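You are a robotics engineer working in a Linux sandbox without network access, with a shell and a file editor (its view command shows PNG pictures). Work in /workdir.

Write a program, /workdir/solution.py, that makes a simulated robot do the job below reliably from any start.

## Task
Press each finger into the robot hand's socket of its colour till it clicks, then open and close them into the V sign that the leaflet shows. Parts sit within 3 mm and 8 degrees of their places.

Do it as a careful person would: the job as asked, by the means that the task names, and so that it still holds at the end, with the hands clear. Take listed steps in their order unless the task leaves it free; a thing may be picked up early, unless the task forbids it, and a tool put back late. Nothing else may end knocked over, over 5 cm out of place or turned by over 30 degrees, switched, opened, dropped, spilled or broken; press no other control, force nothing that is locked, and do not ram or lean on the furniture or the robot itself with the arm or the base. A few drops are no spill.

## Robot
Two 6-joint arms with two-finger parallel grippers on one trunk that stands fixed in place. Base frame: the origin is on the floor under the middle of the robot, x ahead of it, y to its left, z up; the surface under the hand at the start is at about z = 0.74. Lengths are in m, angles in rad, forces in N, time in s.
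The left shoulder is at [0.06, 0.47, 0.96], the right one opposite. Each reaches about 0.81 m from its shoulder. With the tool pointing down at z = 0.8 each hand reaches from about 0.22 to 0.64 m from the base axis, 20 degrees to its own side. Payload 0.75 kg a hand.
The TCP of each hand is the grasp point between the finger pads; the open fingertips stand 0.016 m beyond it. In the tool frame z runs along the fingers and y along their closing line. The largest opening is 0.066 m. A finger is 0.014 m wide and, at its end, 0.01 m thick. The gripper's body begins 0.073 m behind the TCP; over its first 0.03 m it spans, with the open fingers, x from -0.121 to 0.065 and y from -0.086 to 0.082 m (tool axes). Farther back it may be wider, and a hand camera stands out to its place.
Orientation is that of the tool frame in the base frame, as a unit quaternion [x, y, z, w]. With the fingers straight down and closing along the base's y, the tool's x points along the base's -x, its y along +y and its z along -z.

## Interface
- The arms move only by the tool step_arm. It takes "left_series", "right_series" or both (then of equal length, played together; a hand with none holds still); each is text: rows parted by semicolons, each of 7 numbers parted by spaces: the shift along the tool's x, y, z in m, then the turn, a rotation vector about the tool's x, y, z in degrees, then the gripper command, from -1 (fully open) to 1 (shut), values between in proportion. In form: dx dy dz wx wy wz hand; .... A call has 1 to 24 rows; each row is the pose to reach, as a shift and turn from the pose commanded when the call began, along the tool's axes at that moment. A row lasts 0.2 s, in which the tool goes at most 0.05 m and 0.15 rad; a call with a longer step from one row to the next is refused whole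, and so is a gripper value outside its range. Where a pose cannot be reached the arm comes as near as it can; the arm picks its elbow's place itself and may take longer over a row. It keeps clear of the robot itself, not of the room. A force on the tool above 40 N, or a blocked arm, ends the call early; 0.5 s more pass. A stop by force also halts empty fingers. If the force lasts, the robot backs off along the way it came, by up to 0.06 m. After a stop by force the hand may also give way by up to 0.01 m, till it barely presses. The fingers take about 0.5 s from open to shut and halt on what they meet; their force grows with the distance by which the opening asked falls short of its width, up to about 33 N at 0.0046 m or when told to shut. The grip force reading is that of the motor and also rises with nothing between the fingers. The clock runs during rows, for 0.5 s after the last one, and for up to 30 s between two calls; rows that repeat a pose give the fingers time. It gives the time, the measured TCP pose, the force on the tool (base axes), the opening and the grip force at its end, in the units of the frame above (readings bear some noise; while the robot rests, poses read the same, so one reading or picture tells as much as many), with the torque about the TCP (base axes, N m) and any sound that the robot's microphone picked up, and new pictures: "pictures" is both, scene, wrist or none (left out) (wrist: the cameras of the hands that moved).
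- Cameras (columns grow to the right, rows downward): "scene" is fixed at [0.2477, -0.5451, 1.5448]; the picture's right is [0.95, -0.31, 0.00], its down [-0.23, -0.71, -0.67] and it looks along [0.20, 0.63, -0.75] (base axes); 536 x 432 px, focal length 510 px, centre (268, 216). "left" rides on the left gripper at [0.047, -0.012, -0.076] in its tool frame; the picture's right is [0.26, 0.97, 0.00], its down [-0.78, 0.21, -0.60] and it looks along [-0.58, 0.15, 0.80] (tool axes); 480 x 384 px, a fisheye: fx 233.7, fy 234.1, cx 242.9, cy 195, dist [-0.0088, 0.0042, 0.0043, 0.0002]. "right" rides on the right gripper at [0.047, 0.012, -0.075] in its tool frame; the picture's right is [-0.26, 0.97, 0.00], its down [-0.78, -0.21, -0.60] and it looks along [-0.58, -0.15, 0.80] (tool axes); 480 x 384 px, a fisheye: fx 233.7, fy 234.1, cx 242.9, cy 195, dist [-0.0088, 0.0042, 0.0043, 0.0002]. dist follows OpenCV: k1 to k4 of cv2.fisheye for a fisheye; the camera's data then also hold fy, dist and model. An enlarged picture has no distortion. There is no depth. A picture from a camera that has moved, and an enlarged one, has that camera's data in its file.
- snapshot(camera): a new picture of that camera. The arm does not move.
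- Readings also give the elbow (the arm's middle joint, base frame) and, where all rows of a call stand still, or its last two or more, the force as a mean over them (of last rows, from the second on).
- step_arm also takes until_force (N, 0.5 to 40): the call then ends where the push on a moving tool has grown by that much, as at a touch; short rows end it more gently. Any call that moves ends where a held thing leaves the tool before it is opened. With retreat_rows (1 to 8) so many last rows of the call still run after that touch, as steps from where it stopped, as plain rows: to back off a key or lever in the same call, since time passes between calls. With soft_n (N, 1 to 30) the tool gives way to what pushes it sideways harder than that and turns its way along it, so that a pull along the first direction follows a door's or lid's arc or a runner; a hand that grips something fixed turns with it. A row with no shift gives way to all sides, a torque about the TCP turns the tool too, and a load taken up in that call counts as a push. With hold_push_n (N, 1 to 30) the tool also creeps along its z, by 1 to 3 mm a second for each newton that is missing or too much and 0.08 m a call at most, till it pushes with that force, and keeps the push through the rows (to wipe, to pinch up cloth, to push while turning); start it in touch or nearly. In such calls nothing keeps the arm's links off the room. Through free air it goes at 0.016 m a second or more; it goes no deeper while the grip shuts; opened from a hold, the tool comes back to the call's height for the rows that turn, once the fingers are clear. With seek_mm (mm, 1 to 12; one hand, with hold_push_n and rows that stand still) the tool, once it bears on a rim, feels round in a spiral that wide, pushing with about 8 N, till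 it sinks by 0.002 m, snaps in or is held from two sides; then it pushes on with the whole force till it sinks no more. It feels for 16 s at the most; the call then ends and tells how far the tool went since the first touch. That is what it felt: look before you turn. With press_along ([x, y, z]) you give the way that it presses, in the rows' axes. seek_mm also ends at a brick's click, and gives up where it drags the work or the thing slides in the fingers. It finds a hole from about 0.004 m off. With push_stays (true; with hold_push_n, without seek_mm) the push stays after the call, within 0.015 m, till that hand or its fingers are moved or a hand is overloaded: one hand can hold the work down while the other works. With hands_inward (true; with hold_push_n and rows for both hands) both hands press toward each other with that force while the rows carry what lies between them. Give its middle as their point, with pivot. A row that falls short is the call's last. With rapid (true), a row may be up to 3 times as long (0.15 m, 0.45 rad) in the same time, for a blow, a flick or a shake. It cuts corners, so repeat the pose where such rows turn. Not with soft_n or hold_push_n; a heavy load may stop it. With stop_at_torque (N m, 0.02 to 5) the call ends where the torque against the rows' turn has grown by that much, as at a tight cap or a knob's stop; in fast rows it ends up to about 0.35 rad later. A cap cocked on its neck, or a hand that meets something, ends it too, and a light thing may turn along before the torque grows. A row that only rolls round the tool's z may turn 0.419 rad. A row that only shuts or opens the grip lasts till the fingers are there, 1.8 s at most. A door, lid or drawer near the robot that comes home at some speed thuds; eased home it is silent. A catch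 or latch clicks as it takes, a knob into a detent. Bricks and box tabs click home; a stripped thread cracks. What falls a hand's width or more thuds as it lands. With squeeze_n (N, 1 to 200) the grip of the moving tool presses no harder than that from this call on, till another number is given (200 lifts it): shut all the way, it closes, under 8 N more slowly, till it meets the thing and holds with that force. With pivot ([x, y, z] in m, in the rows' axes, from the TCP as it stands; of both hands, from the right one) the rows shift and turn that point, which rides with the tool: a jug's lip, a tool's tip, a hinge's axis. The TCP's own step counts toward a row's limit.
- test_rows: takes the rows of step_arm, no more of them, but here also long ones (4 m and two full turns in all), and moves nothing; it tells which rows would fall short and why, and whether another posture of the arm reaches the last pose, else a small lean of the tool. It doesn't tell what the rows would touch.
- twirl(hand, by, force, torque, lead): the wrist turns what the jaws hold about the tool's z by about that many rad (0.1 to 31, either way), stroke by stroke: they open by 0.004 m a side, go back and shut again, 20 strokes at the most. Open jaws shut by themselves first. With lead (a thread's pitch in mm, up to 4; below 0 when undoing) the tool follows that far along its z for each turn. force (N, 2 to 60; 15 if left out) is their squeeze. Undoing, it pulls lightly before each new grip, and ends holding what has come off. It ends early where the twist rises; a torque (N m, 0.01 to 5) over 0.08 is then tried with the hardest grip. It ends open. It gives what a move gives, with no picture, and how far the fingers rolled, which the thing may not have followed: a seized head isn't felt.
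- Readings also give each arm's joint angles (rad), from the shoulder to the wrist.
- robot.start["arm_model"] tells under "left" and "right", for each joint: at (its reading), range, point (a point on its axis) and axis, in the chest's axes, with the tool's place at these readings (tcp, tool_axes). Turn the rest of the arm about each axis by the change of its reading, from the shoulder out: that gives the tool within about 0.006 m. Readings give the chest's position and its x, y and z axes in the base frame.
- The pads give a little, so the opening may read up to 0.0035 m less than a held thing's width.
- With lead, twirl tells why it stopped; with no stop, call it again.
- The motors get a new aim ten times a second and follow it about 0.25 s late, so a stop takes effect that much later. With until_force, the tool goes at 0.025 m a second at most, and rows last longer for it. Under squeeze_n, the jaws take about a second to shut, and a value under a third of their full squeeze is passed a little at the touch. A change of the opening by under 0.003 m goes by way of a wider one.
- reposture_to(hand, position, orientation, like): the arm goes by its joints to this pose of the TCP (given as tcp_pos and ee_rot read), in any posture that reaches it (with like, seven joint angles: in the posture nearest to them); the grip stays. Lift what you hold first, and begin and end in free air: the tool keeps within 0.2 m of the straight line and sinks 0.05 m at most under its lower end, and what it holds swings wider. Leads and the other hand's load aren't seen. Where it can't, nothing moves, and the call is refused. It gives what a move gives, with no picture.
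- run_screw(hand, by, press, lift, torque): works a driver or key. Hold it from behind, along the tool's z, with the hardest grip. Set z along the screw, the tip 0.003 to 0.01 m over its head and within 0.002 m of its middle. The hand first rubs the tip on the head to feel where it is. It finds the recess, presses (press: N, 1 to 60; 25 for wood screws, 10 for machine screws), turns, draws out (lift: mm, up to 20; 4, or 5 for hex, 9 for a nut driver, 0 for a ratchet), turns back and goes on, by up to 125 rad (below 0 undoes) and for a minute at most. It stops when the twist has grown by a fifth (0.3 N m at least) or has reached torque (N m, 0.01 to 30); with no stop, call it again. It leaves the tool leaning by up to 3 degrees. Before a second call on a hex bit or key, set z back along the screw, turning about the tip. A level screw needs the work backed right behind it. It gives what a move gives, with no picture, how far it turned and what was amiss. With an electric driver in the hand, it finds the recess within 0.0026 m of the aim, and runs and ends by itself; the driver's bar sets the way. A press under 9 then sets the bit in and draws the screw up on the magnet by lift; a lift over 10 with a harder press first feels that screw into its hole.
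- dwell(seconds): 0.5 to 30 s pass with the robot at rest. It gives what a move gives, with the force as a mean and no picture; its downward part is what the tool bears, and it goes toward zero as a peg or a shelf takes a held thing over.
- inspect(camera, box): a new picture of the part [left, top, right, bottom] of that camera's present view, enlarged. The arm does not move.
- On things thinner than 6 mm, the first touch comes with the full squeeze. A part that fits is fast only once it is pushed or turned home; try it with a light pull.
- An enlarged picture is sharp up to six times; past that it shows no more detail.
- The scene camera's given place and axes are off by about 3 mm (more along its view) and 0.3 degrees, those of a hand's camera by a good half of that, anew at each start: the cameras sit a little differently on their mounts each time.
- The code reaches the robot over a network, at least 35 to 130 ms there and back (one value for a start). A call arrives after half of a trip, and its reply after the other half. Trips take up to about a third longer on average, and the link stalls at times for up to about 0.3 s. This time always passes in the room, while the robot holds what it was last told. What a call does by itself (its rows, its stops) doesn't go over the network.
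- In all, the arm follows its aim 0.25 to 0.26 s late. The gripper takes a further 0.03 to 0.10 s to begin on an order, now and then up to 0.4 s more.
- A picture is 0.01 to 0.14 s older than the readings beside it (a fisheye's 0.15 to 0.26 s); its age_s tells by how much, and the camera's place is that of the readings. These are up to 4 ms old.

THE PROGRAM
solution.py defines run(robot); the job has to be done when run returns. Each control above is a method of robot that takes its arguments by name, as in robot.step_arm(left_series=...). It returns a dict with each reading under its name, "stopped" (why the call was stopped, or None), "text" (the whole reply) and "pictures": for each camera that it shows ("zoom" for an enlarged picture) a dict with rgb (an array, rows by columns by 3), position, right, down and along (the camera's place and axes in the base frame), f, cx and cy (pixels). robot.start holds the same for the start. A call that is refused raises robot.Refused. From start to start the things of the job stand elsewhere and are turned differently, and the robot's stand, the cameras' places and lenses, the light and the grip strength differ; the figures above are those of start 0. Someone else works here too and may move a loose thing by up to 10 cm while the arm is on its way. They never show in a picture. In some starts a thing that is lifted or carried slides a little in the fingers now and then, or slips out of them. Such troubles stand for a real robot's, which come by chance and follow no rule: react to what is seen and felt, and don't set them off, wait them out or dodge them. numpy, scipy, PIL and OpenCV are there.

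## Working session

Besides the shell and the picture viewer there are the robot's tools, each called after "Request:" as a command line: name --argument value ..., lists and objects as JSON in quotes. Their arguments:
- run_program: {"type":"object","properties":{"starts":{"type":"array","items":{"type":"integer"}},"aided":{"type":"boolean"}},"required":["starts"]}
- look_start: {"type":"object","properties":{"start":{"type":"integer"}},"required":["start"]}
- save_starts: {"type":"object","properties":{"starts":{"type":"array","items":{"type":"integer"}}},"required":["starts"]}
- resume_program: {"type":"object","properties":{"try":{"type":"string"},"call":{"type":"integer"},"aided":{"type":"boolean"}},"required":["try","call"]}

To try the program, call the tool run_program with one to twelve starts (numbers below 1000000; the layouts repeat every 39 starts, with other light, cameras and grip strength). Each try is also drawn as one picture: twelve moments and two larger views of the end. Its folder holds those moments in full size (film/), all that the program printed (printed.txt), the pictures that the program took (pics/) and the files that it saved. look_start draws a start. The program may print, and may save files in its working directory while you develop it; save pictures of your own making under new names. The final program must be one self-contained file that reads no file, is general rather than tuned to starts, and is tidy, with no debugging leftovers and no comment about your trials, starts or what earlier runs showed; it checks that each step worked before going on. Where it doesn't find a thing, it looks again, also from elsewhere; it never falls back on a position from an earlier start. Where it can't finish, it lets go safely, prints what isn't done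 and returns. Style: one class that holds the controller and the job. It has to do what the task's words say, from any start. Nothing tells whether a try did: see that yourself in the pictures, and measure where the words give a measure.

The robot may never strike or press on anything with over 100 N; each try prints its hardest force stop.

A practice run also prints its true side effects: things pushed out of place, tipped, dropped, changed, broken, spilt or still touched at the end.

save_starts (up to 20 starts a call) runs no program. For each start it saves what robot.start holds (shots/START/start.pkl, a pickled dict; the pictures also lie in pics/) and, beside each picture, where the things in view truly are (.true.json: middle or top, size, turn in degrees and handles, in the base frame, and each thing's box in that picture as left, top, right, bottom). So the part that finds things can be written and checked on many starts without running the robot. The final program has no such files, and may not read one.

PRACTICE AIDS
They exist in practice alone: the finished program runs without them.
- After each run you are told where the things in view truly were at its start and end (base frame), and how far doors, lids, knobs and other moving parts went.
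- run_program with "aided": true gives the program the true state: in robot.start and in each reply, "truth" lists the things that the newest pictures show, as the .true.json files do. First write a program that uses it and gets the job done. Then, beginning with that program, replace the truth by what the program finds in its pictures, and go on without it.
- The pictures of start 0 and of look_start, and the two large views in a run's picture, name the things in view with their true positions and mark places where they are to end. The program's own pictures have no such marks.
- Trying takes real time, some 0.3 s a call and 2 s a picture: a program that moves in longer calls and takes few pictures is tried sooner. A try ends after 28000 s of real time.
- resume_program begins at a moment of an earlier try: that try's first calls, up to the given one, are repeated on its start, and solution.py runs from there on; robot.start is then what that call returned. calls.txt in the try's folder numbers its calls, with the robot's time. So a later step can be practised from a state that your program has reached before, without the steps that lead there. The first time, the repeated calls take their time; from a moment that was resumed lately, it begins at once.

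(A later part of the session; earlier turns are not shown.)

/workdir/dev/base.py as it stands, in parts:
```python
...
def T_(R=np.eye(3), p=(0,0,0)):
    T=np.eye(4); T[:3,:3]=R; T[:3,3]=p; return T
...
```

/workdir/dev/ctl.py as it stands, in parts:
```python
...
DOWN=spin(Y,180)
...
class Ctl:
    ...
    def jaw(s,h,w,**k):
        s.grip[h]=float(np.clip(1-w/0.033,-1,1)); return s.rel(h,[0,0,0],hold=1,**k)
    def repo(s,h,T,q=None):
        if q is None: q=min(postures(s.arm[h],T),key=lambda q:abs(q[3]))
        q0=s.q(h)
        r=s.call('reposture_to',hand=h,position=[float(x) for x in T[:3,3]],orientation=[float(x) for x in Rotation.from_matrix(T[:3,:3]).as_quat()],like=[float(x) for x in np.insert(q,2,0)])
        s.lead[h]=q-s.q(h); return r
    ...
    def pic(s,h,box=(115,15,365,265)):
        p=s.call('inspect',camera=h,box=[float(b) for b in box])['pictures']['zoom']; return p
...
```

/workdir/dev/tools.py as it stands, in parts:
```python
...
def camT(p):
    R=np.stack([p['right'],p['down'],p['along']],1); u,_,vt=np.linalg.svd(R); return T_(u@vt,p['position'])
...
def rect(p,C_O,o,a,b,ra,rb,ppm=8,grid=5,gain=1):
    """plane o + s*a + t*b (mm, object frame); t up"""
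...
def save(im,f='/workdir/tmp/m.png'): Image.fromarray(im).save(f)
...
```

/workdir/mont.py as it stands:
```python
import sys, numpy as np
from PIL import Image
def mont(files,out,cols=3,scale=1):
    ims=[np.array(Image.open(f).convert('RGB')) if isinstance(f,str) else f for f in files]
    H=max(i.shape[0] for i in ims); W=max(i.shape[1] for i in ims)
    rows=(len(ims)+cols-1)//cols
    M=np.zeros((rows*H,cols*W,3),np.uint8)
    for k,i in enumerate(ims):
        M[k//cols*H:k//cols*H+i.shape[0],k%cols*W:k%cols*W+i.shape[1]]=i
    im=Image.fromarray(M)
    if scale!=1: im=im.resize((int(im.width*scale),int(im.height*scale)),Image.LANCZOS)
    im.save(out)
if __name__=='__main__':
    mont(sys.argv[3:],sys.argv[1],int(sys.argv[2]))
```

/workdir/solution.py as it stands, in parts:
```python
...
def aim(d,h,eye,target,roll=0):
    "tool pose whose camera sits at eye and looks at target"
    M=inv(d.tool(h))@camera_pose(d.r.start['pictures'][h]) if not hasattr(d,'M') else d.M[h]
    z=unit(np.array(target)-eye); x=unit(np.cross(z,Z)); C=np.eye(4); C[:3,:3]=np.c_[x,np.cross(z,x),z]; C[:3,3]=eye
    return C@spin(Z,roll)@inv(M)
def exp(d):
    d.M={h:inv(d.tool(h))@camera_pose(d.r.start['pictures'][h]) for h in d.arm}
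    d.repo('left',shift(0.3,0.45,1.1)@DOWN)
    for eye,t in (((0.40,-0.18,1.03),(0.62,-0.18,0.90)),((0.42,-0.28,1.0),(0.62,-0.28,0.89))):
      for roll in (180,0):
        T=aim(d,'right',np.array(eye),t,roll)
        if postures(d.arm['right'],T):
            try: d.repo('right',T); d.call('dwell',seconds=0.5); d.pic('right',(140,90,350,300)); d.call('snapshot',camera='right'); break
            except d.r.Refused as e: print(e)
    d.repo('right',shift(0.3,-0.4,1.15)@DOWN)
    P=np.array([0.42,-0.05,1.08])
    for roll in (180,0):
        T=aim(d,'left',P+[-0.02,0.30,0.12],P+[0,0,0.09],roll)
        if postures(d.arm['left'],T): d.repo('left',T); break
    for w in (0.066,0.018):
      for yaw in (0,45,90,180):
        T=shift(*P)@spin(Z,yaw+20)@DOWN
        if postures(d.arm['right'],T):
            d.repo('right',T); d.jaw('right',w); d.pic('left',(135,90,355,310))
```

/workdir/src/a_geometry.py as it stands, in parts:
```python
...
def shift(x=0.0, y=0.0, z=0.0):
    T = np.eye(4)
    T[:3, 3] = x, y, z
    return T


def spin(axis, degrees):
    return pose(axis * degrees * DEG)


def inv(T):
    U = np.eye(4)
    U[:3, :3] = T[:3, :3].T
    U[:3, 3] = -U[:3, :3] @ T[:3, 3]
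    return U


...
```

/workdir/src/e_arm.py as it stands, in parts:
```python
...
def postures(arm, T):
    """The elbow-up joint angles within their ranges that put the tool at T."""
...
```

Request:
run_program --starts '[4]' --aided true

```text
start 4: the program ran to its end; ended at 11 s after 11 calls; force stops 0; side effects: none; picture: runs/013_start4/film.png
truly, at the start (base frame, m): printed robot hand middle [0.308, -0.009, 0.818], turned 90.0 degrees; printed index finger middle [0.488, -0.155, 0.78], turned -104.0 degrees; printed long finger middle [0.453, -0.288, 0.78], turned -104.0 degrees; printed ring finger middle [0.465, -0.244, 0.78], turned -104.0 degrees; printed little finger middle [0.498, -0.11, 0.78], turned -104.0 degrees; printed thumb middle [0.476, -0.199, 0.78], turned -104.0 degrees; yellow plug middle [0.331, 0.177, 0.746], turned 180.0 degrees; little finger tip middle [0.463, -0.102, 0.782], turned to 85.0 degrees (shut 0.0, open 95.0); little finger link middle [0.481, -0.105, 0.795], turned to 85.0 degrees (shut 0.0, open 95.0); blue plug middle [0.376, 0.202, 0.746], turned 180.0 degrees; index finger tip middle [0.485, -0.166, 0.85], turned to 0.0 degrees (shut 0.0, open 95.0); green plug middle [0.241, 0.185, 0.746], turned 180.0 degrees; red plug middle [0.286, 0.212, 0.746], turned 180.0 degrees; index finger link middle [0.487, -0.159, 0.814], turned to 0.0 degrees (shut 0.0, open 95.0); ring finger tip middle [0.467, -0.237, 0.852], turned to 0.0 degrees (shut 0.0, open 95.0); thumb tip middle [0.476, -0.199, 0.82], turned to 0.0 degrees (shut 0.0, open 95.0)
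truly, at the end (base frame, m): printed robot hand middle [0.308, -0.009, 0.818], turned 90.0 degrees; printed index finger middle [0.488, -0.155, 0.78], turned -104.0 degrees; printed long finger middle [0.453, -0.288, 0.78], turned -104.0 degrees; printed ring finger middle [0.465, -0.244, 0.78], turned -104.0 degrees; printed little finger middle [0.498, -0.11, 0.78], turned -104.0 degrees; printed thumb middle [0.476, -0.199, 0.78], turned -104.0 degrees; ring finger tip middle [0.467, -0.237, 0.852], turned to 0.0 degrees (shut 0.0, open 95.0); long finger link middle [0.431, -0.282, 0.795], turned to 85.0 degrees (shut 0.0, open 95.0); long finger tip middle [0.406, -0.278, 0.777], turned to 85.0 degrees (shut 0.0, open 95.0); ring finger link middle [0.466, -0.241, 0.814], turned to 0.0 degrees (shut 0.0, open 95.0); new nozzle middle [0.316, -0.555, 0.766], turned 90.0 degrees; index finger tip middle [0.485, -0.166, 0.85], turned to 0.0 degrees (shut 0.0, open 95.0); thumb tip middle [0.476, -0.199, 0.82], turned to 0.0 degrees (shut 0.0, open 95.0); nozzle block middle [0.316, -0.555, 0.753], turned -90.0 degrees; heater cover middle [0.356, -0.68, 0.818], turned -90.0 degrees; blue plug middle [0.376, 0.202, 0.746], turned 180.0 degrees
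truly, parts that move: little finger tip turns from 0 (shut) to 95 (open) degrees: 85 at the start, 85 to 85 on the way, 85 at the end; little finger link turns from 0 (shut) to 95 (open) degrees: 85 at the start, 85 to 85 on the way, 85 at the end; index finger tip turns from 0 (shut) to 95 (open) degrees: 0 at the start, 0 to 0 on the way, 0 at the end; index finger link turns from 0 (shut) to 95 (open) degrees: 0 at the start, 0 to 0 on the way, 0 at the end; ring finger tip turns from 0 (shut) to 95 (open) degrees: 0 at the start, 0 to 0 on the way, 0 at the end; thumb tip turns from 0 (shut) to 95 (open) degrees: 0 at the start, 0 to 0 on the way, 0 at the end; ring finger link turns from 0 (shut) to 95 (open) degrees: 0 at the start, 0 to 0 on the way, 0 at the end; long finger link turns from 0 (shut) to 95 (open) degrees: 85 at the start, 85 to 85 on the way, 85 at the end
```

```bash
cd /workdir && python3 mont.py tmp/m.png 4 runs/013_start4/pics/*zoom.png
```

```text
(no output)
```

View /workdir/tmp/m.png

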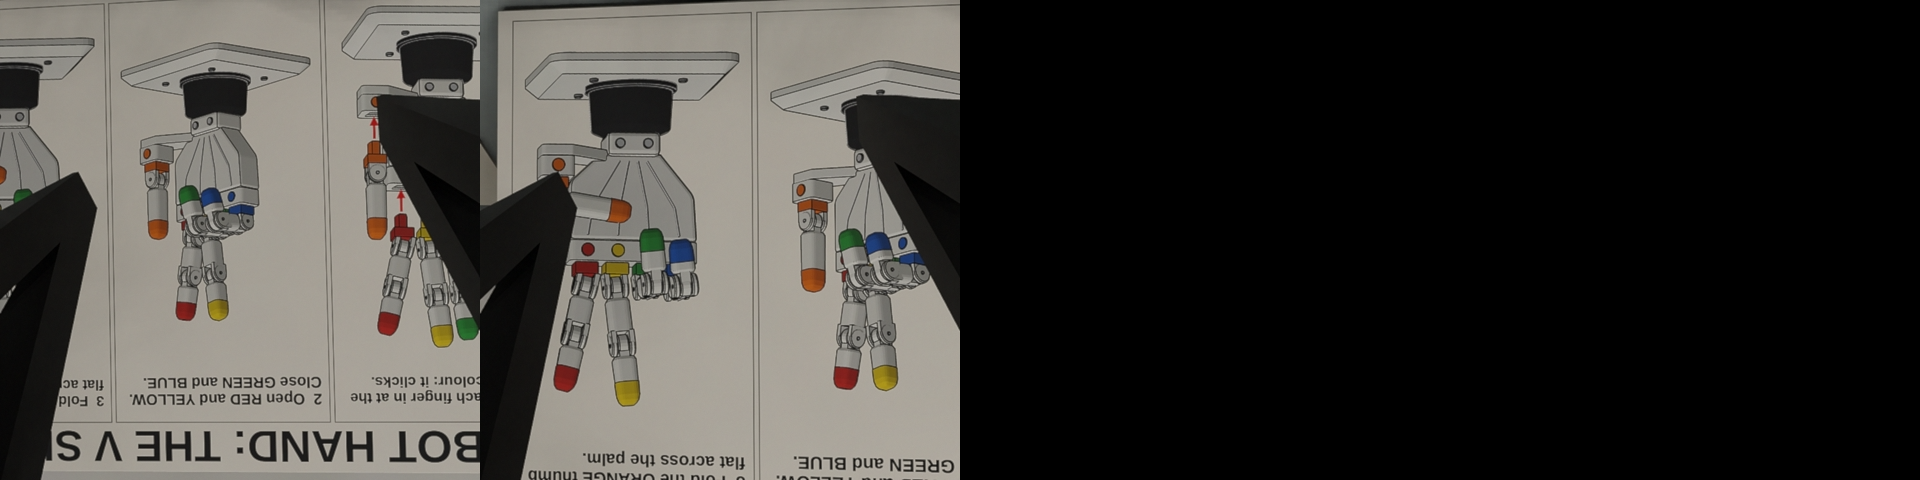

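```bash
cd /workdir && python3 - <<'EOF'
s=open('solution.py').read()
i=s.index("    d.repo('left',shift(0.3,0.45")
s=s[:i]+'''    P=np.array([0.36,-0.14,0.97]); d.repo('right',shift(*P)@shift(z=.05)@DOWN)
    for roll in (180,0):
        T=aim(d,'left',P+[-0.04,0.30,0.14],P+[0,0,0.10],roll)
        if postures(d.arm['left'],T): d.repo('left',T); break
    for w in (0.066,0.018):
      for yaw in (7,52,97,187):
        T=shift(*P)@spin(Z,yaw)@DOWN
        if postures(d.arm['right'],T):
            d.repo('right',T); d.jaw('right',w); d.pic('left',(135,90,355,310))
'''
open('solution.py','w').write(s)
EOF
```

```text
(no output)
```

Request:
run_program --starts '[9]' --aided true

```text
start 9: the program ran to its end; ended at 27 s after 26 calls; force stops 0; side effects: none; picture: runs/014_start9/film.png
truly, at the start (base frame, m): printed robot hand middle [0.469, 0.207, 0.818], turned -54.0 degrees; printed index finger middle [0.418, -0.053, 0.78], turned -57.0 degrees; printed long finger middle [0.491, -0.169, 0.78], turned -57.0 degrees; printed ring finger middle [0.467, -0.13, 0.78], turned -57.0 degrees; printed little finger middle [0.392, -0.014, 0.78], turned -57.0 degrees; printed thumb middle [0.442, -0.091, 0.78], turned -57.0 degrees; index finger tip middle [0.424, -0.063, 0.85], turned to 0.0 degrees (shut 0.0, open 95.0); ring finger tip middle [0.463, -0.124, 0.852], turned to 0.0 degrees (shut 0.0, open 95.0); thumb tip middle [0.442, -0.091, 0.82], turned to 0.0 degrees (shut 0.0, open 95.0); index finger link middle [0.42, -0.056, 0.814], turned to 0.0 degrees (shut 0.0, open 95.0); ring finger link middle [0.466, -0.128, 0.814], turned to 0.0 degrees (shut 0.0, open 95.0); little finger link middle [0.377, -0.023, 0.795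], turned to 85.0 degrees (shut 0.0, open 95.0); little finger tip middle [0.363, -0.035, 0.782], turned to 85.0 degrees (shut 0.0, open 95.0); long finger link middle [0.472, -0.181, 0.795], turned to 85.0 degrees (shut 0.0, open 95.0); long finger tip middle [0.452, -0.197, 0.777], turned to 85.0 degrees (shut 0.0, open 95.0); finger holder middle [0.449, -0.087, 0.758], turned -57.0 degrees
truly, at the end (base frame, m): printed robot hand middle [0.469, 0.207, 0.818], turned -54.0 degrees; printed index finger middle [0.418, -0.053, 0.78], turned -57.0 degrees; printed long finger middle [0.491, -0.169, 0.78], turned -57.0 degrees; printed ring finger middle [0.467, -0.13, 0.78], turned -57.0 degrees; printed little finger middle [0.392, -0.014, 0.78], turned -57.0 degrees; printed thumb middle [0.442, -0.091, 0.78], turned -57.0 degrees; index finger tip middle [0.424, -0.063, 0.85], turned to 0.0 degrees (shut 0.0, open 95.0); ring finger tip middle [0.463, -0.124, 0.852], turned to 0.0 degrees (shut 0.0, open 95.0); thumb tip middle [0.442, -0.091, 0.82], turned to 0.0 degrees (shut 0.0, open 95.0); index finger link middle [0.42, -0.056, 0.814], turned to 0.0 degrees (shut 0.0, open 95.0); ring finger link middle [0.466, -0.128, 0.814], turned to 0.0 degrees (shut 0.0, open 95.0); little finger link middle [0.377, -0.023, 0.795], turned to 85.0 degrees (shut 0.0, open 95.0); long finger link middle [0.472, -0.181, 0.795], turned to 85.0 degrees (shut 0.0, open 95.0); little finger tip middle [0.363, -0.035, 0.782], turned to 85.0 degrees (shut 0.0, open 95.0); long finger tip middle [0.452, -0.197, 0.777], turned to 85.0 degrees (shut 0.0, open 95.0); finger holder middle [0.449, -0.087, 0.758], turned -57.0 degrees
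truly, parts that move: index finger tip turns from 0 (shut) to 95 (open) degrees: 0 at the start, 0 to 0 on the way, 0 at the end; ring finger tip turns from 0 (shut) to 95 (open) degrees: 0 at the start, 0 to 0 on the way, 0 at the end; thumb tip turns from 0 (shut) to 95 (open) degrees: 0 at the start, 0 to 0 on the way, 0 at the end; index finger link turns from 0 (shut) to 95 (open) degrees: 0 at the start, 0 to 0 on the way, 0 at the end; ring finger link turns from 0 (shut) to 95 (open) degrees: 0 at the start, 0 to 0 on the way, 0 at the end; little finger link turns from 0 (shut) to 95 (open) degrees: 85 at the start, 85 to 85 on the way, 85 at the end; little finger tip turns from 0 (shut) to 95 (open) degrees: 85 at the start, 85 to 85 on the way, 85 at the end; long finger link turns from 0 (shut) to 95 (open) degrees: 85 at the start, 85 to 85 on the way, 85 at the end
```

```bash
cd /workdir && python3 mont.py tmp/m.png 4 runs/014_start9/pics/*zoom.png
```

```text
(no output)
```

View /workdir/tmp/m.png

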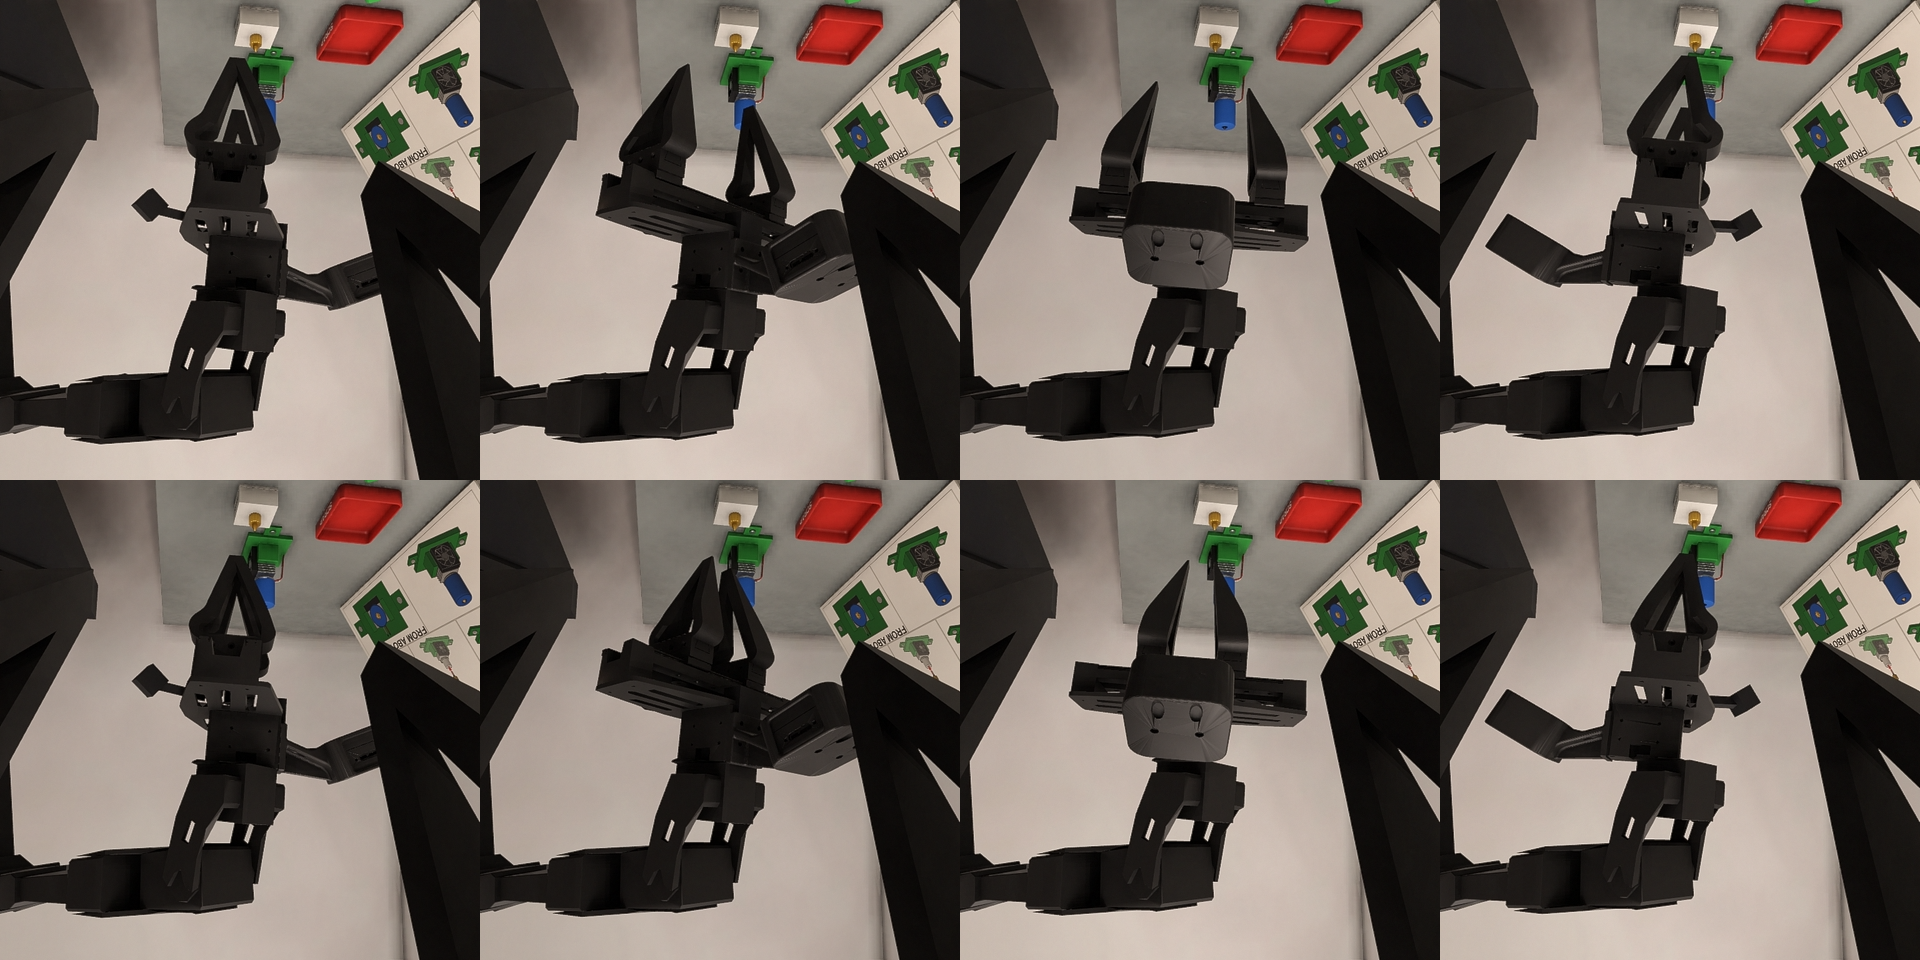

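```bash
cd /workdir && python3 - <<'EOF'
import sys; sys.path.insert(0,'dev')
from tools import *
log=pickle.load(open('runs/014_start9/log.pkl','rb')); last=None; V=[]
for n,k,r in log:
    if n=='inspect': V.append((r['pictures']['zoom'],T_(Rot.from_quat(last['right_ee_rot']).as_matrix(),last['right_tcp_pos'])))
    elif 'right_ee_rot' in r: last=r
def R(i,o,a,ra):
    p,T=V[i]; return rect(p,inv(camT(p))@T,o,a,(0,0,1),ra,(-240,30),ppm=3.2,grid=10,gain=2.0)
save(np.hstack([R(7,(0,0,0),(1,0,0),(-140,80)),R(6,(0,0,0),(0,1,0),(-100,100)),R(6,(-105,0,0),(0,1,0),(-60,60))]))
EOF
```

```text
(no output)
```

View /workdir/tmp/m.png

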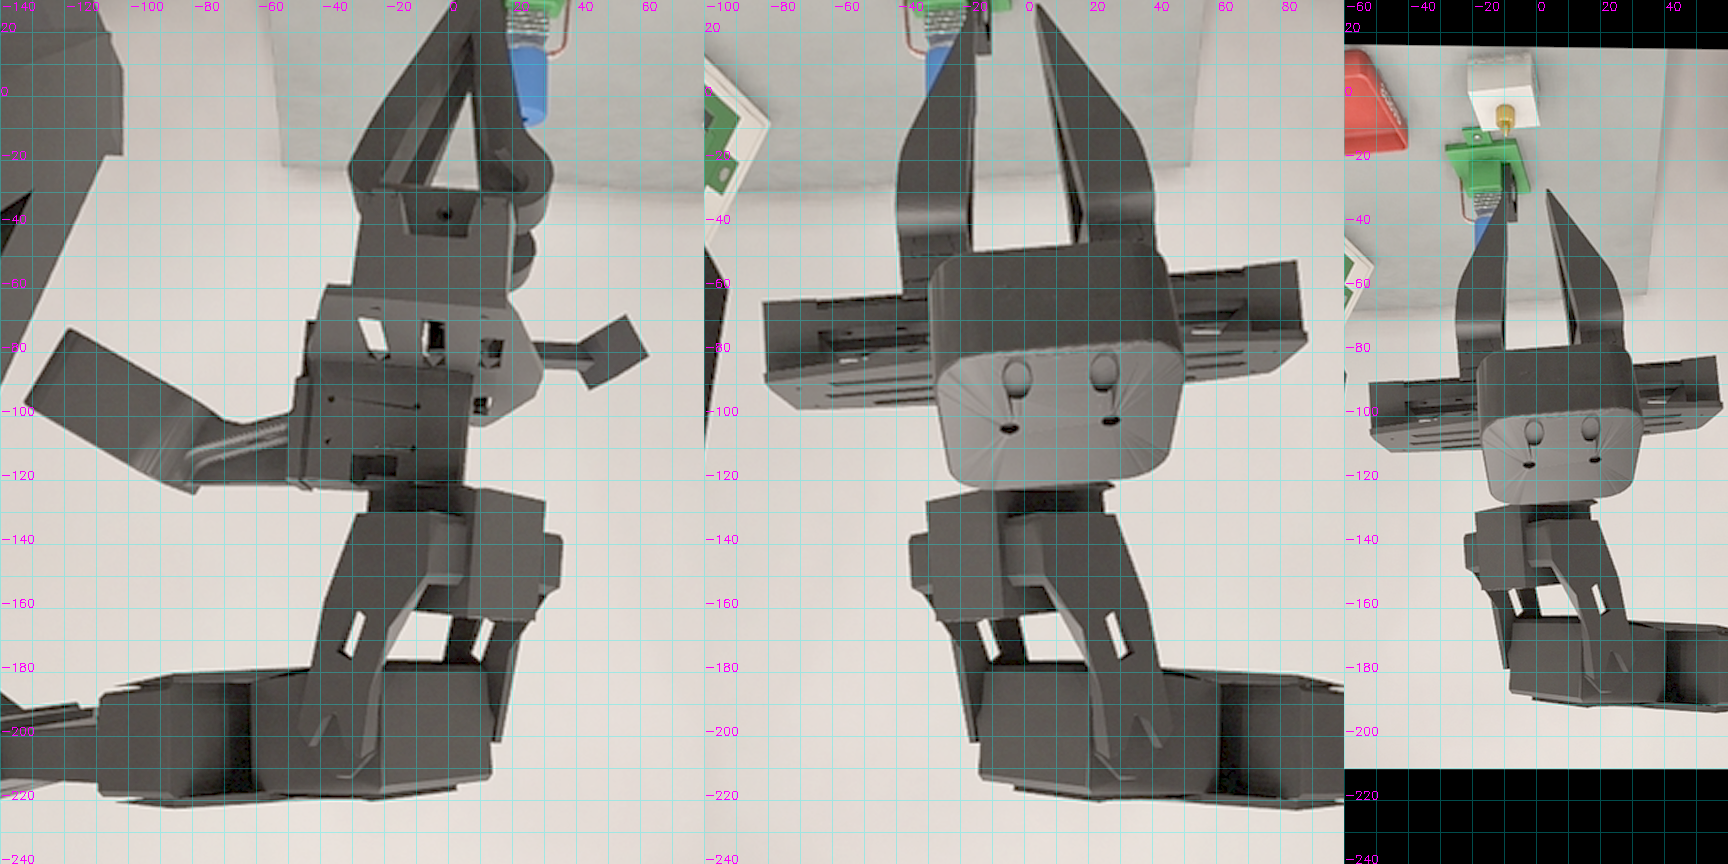

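```bash
cd /workdir; ls; ls src dev runs; wc -l src/*.py dev/*.py; cat src/a_geometry.py src/b_shapes.py src/c_models.py
```

```text
__pycache__
dev
mont.py
pics
runs
shots
solution.py
src
start0
tmp
dev:
__pycache__
ba.py
base.py
ctl.py
fit_fing.py
fit_fing2.py
fit_hand.py
layouts.py
lib.py
plot.py
pm.py
tools.py

runs:
002_start1
004_start12
005_start21
006_start20
006_start24
006_start7
007_start28
008_start22
009_start18
009_start4
010_start4
011_start4
012_start4
013_start4
014_start9

src:
a_geometry.py
b_shapes.py
c_models.py
d_vision.py
e_arm.py
   67 src/a_geometry.py
   68 src/b_shapes.py
   73 src/c_models.py
  193 src/d_vision.py
   50 src/e_arm.py
   41 dev/ba.py
   50 dev/base.py
  103 dev/ctl.py
   40 dev/fit_fing.py
   30 dev/fit_fing2.py
   20 dev/fit_hand.py
   16 dev/layouts.py
   14 dev/lib.py
    9 dev/plot.py
   59 dev/pm.py
   52 dev/tools.py
  885 total
import itertools
from types import SimpleNamespace

import cv2
import numpy as np
from scipy.spatial import ConvexHull
from scipy.spatial.transform import Rotation

MM = 0.001
DEG = np.pi / 180
X, Y, Z = np.eye(3)


# ---------------------------------------------------------------- poses

def pose(turn=(0, 0, 0), at=(0, 0, 0)):
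    """4 x 4 pose from a rotation vector and a position."""
    T = np.eye(4)
    T[:3, :3] = cv2.Rodrigues(np.asarray(turn, float))[0]
    T[:3, 3] = at
    return T


def shift(x=0.0, y=0.0, z=0.0):
    T = np.eye(4)
    T[:3, 3] = x, y, z
    return T


def spin(axis, degrees):
    return pose(axis * degrees * DEG)


def inv(T):
    U = np.eye(4)
    U[:3, :3] = T[:3, :3].T
    U[:3, 3] = -U[:3, :3] @ T[:3, 3]
    return U


def carry(T, points):
    return np.asarray(points) @ T[:3, :3].T + T[:3, 3]


def turn_of(T):
    return Rotation.from_matrix(T[:3, :3]).as_rotvec()


def unit(v):
    return v / np.maximum(np.linalg.norm(v, axis=-1, keepdims=True), 1e-12)


def between(A, B, t):
    """The pose a share t of the way from A to B."""
    D = inv(A) @ B
    return A @ pose(turn_of(D) * t, D[:3, 3] * t)


def apart(A, B):
    """Distance and angle between two poses."""
    D = inv(A) @ B
    return np.linalg.norm(D[:3, 3]), np.linalg.norm(turn_of(D))


def heading(T):
    return np.degrees(np.arctan2(T[1, 0], T[0, 0]))


# ---------------------------------------------------------------- shapes (drawn in mm)

WHITE, BLACK, SHADE, RED, ORANGE, YELLOW, GREEN, BLUE, UNKNOWN = range(9)


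def outline(half_x, half_y, radius=0.0, steps=4):
    """Corner points of a rounded rectangle, counter-clockwise."""
    points = []
    for k, (sx, sy) in enumerate([(1, 1), (-1, 1), (-1, -1), (1, -1)]):
        for a in np.radians(90 * k + np.linspace(0, 90, steps + 1 if radius else 1)):
            points.append([sx * (half_x - radius) + radius * np.cos(a), sy * (half_y - radius) + radius * np.sin(a)])
    return np.array(points)


def circle(radius, steps=24):
    a = np.arange(steps) * 2 * np.pi / steps
    return radius * np.c_[np.cos(a), np.sin(a)]


def stack(*layers, at=(0, 0)):
    """Points of (outline, height) layers."""
    return np.vstack([np.c_[points + at, np.full(len(points), z)] for points, z in layers])


def prism(points, z0, z1, at=(0, 0)):
    return stack((points, z0), (points, z1), at=at)


def edge_samples(a, b, normals, tones, spacing):
    """Rows of point, direction, the two faces' normals, inner and outer tone and share of the length."""
    length = np.linalg.norm(b - a)
    n = max(1, round(length / spacing))
    return [np.r_[a + (b - a) * (i + 0.5) / n, (b - a) / length, *normals, *tones, length / n] for i in range(n)]


def solid(points, tone, sharp=False, spacing=1.5):
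    """A convex solid. Its silhouette counts as an edge, and so do its creases if it is sharp."""
    points = np.asarray(points, float) * MM
    hull = ConvexHull(points)
    rows = []
    for i, near in enumerate(hull.neighbors):
        for k, j in enumerate(near):
            if j > i and hull.equations[i, :3] @ hull.equations[j, :3] < 0.9999:
                a, b = points[np.delete(hull.simplices[i], k)]
                rows += edge_samples(a, b, hull.equations[[i, j], :3], (tone, UNKNOWN), spacing * MM)
    middle = (points.min(0) + points.max(0)) / 2
    return SimpleNamespace(planes=np.unique(hull.equations.round(7), axis=0), middle=middle, tone=tone, sharp=sharp,
                           radius=np.linalg.norm(points - middle, axis=1).max(), edges=np.array(rows), marks=[])


def mark(host, points, normal, inside, outside, spacing=1.5, slope=0.0):
    """Draws a closed line (counter-clockwise about normal) on a solid; slope leans its face inward."""
    points = np.asarray(points, float) * MM
    for a, b in zip(points, np.roll(points, -1, 0)):
        outward = unit(np.cross(b - a, normal))
        host.marks += edge_samples(a, b, (unit(normal - slope * outward), outward), (inside, outside), spacing * MM)


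def body(*solids):
    """A rigid group of solids with all their edge samples in one table."""
    rows = [np.c_[table, np.full((len(table), 3), (i, kind, s.sharp))]
            for i, s in enumerate(solids) for kind, table in enumerate((s.edges, s.marks)) if len(table)]
    t = np.vstack(rows)
    return SimpleNamespace(solids=solids, point=t[:, :3], direction=t[:, 3:6], n1=t[:, 6:9], n2=t[:, 9:12],
                           inside=t[:, 12].astype(int), outside=t[:, 13].astype(int), length=t[:, 14],
                           owner=t[:, 15].astype(int), drawn=t[:, 16] > 0, sharp=t[:, 17] > 0)



# ---------------------------------------------------------------- the parts
# The hand's frame sits on the middle of its top face, with the palm toward -y. A finger's frame sits under its
# collar and is turned like the hand once it is in its socket. The holder's frame sits on the thumb's slot.

def finger_shape(tone, slot, socket, hinge, lengths):
    """A finger: a base with peg and collar, then one segment for each length, each on a hinge about its x."""
    hinge = shift(z=18 * MM) @ hinge
    section, arc = outline(8.8, 8.3, 4.7), np.radians(np.arange(0, 181, 20))
    cheek = np.vstack([8.2 * np.c_[np.cos(arc), np.sin(arc)], [[-8.2, -10], [8.2, -10]]])

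    def cheeks(T):
        return [solid(carry(T, prism(cheek, 4.8 * s, 9.2 * s)[:, [2, 0, 1]] * MM) / MM, WHITE, True) for s in (1, -1)]

    def shaft(end):
        return [solid(prism(circle(7, 16), -4.6, 4.6)[:, [2, 0, 1]], WHITE), solid(prism(outline(4.6, 6), 0, 11), WHITE),
                solid(prism(section, 11, end), WHITE)]

    peg = prism(np.array([[3.4, -4.5], [5.8, 4.5], [-5.8, 4.5], [-3.4, -4.5]]), -14, 0)
    bodies = [body(solid(prism(outline(9.15, 8.9), 0, 8.7), tone), solid(peg, tone), *cheeks(hinge))]
    bodies += [body(*shaft(length - 10), *cheeks(shift(z=length * MM))) for length in lengths[:-1]]
    end = lengths[-1]
    dome = [(section * scale, end - drop) for scale, drop in ((1, 17), (1, 9.9), (0.94, 5.8), (0.78, 2.3), (0.54, 0))]
    bodies.append(body(*shaft(end - 17), solid(stack(*dome), tone)))
    return SimpleNamespace(tone=tone, slot=shift(slot * MM), socket=shift(*np.array(socket) * MM), hinge=hinge,
                           lengths=np.array(lengths) * MM, bodies=bodies)


FINGERS = {"blue": finger_shape(BLUE, -92, (-36, 0, 0), spin(Y, -8), (34.3, 35)),
           "red": finger_shape(RED, -46, (36, 0, 0), spin(Y, 12), (39.1, 43.2)),
           "orange": finger_shape(ORANGE, 0, (64, -24, -62), spin(Z, -90), (59.2,)),
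           "green": finger_shape(GREEN, 46, (-12, 0, 0), spin(Y, -7), (40.2, 42.1)),
           "yellow": finger_shape(YELLOW, 92, (12, 0, 0), spin(Y, -7), (45.1, 44.5))}


def segments(name, T, bends):
    """Poses of a finger's base and segments, for its hinges' angles in degrees."""
    shape = FINGERS[name]
    poses, joint = [T], T @ shape.hinge
    for length, bend in zip(shape.lengths, bends):
        poses.append(joint @ spin(X, bend))
        joint = poses[-1] @ shift(z=length)
    return poses


def hand_shape():
    bar = solid(prism(outline(50, 13, 4), -16, 0), WHITE, True, 2)
    block = solid(prism(outline(13, 13, 4), -78, -62, at=(64, -24)), WHITE, True, 2)
    rim = np.array([[4.6, -6], [7.7, 6], [-7.7, 6], [-4.6, -6]])
    hole = np.array([[3.7, -4.8], [6.2, 4.8], [-6.2, 4.8], [-3.7, -4.8]])
    for name, finger in FINGERS.items():
        host, (x, y, z) = block if name == "orange" else bar, finger.socket[:3, 3] / MM
        mark(host, stack((rim, z), at=(x, y)), Z, WHITE, WHITE)
        mark(host, stack((hole, z - 1.0), at=(x, y)), Z, SHADE, WHITE, slope=1.0)
        mark(host, prism(circle(5.2, 16), y - 13.3, 0, at=(x, z - 7.7))[:16, [0, 2, 1]], -Y, finger.tone, WHITE)
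    palm = stack(*[(outline(half, 13, 3, 2), z) for half, z in ((50, -16), (49, -48), (24, -86))])
    strut = prism(np.array([[20, -13], [44, 8], [76, -14], [76, -35], [54, -36]]), -85, -78)
    column = stack((circle(28, 32), -98), (circle(30, 32), -100), (circle(33.5, 32), -135))
    plate = stack((outline(76, 68, 12), -156), (outline(76, 68, 12), -148), (outline(68, 59, 1, 2), -140))
    return body(bar, block, *[solid(points, tone, spacing=4) for points, tone in (
        (palm, WHITE), (prism(outline(20.6, 16.8, 3, 2), -98, -86), WHITE), (strut, WHITE), (column, BLACK),
        (prism(circle(36, 32), -140, -135), BLACK), (plate, WHITE))])


HAND = hand_shape()
HOLDER = body(solid(prism(outline(114.6, 24.6), -36, 0, at=(0, 8)), BLACK, spacing=3))
JAW = body(solid([[s * x, y, z] for s in (1, -1) for x, y, z in (
    (6, 0, 16), (6, 3, 16), (27, 5, -42), (27, 27, -42), (27, 5, -75), (27, 27, -75))], BLACK))


def jaws(T, opening):
    return [(JAW, T @ spin(Z, turn) @ shift(y=opening / 2)) for turn in (0, 180)]
```

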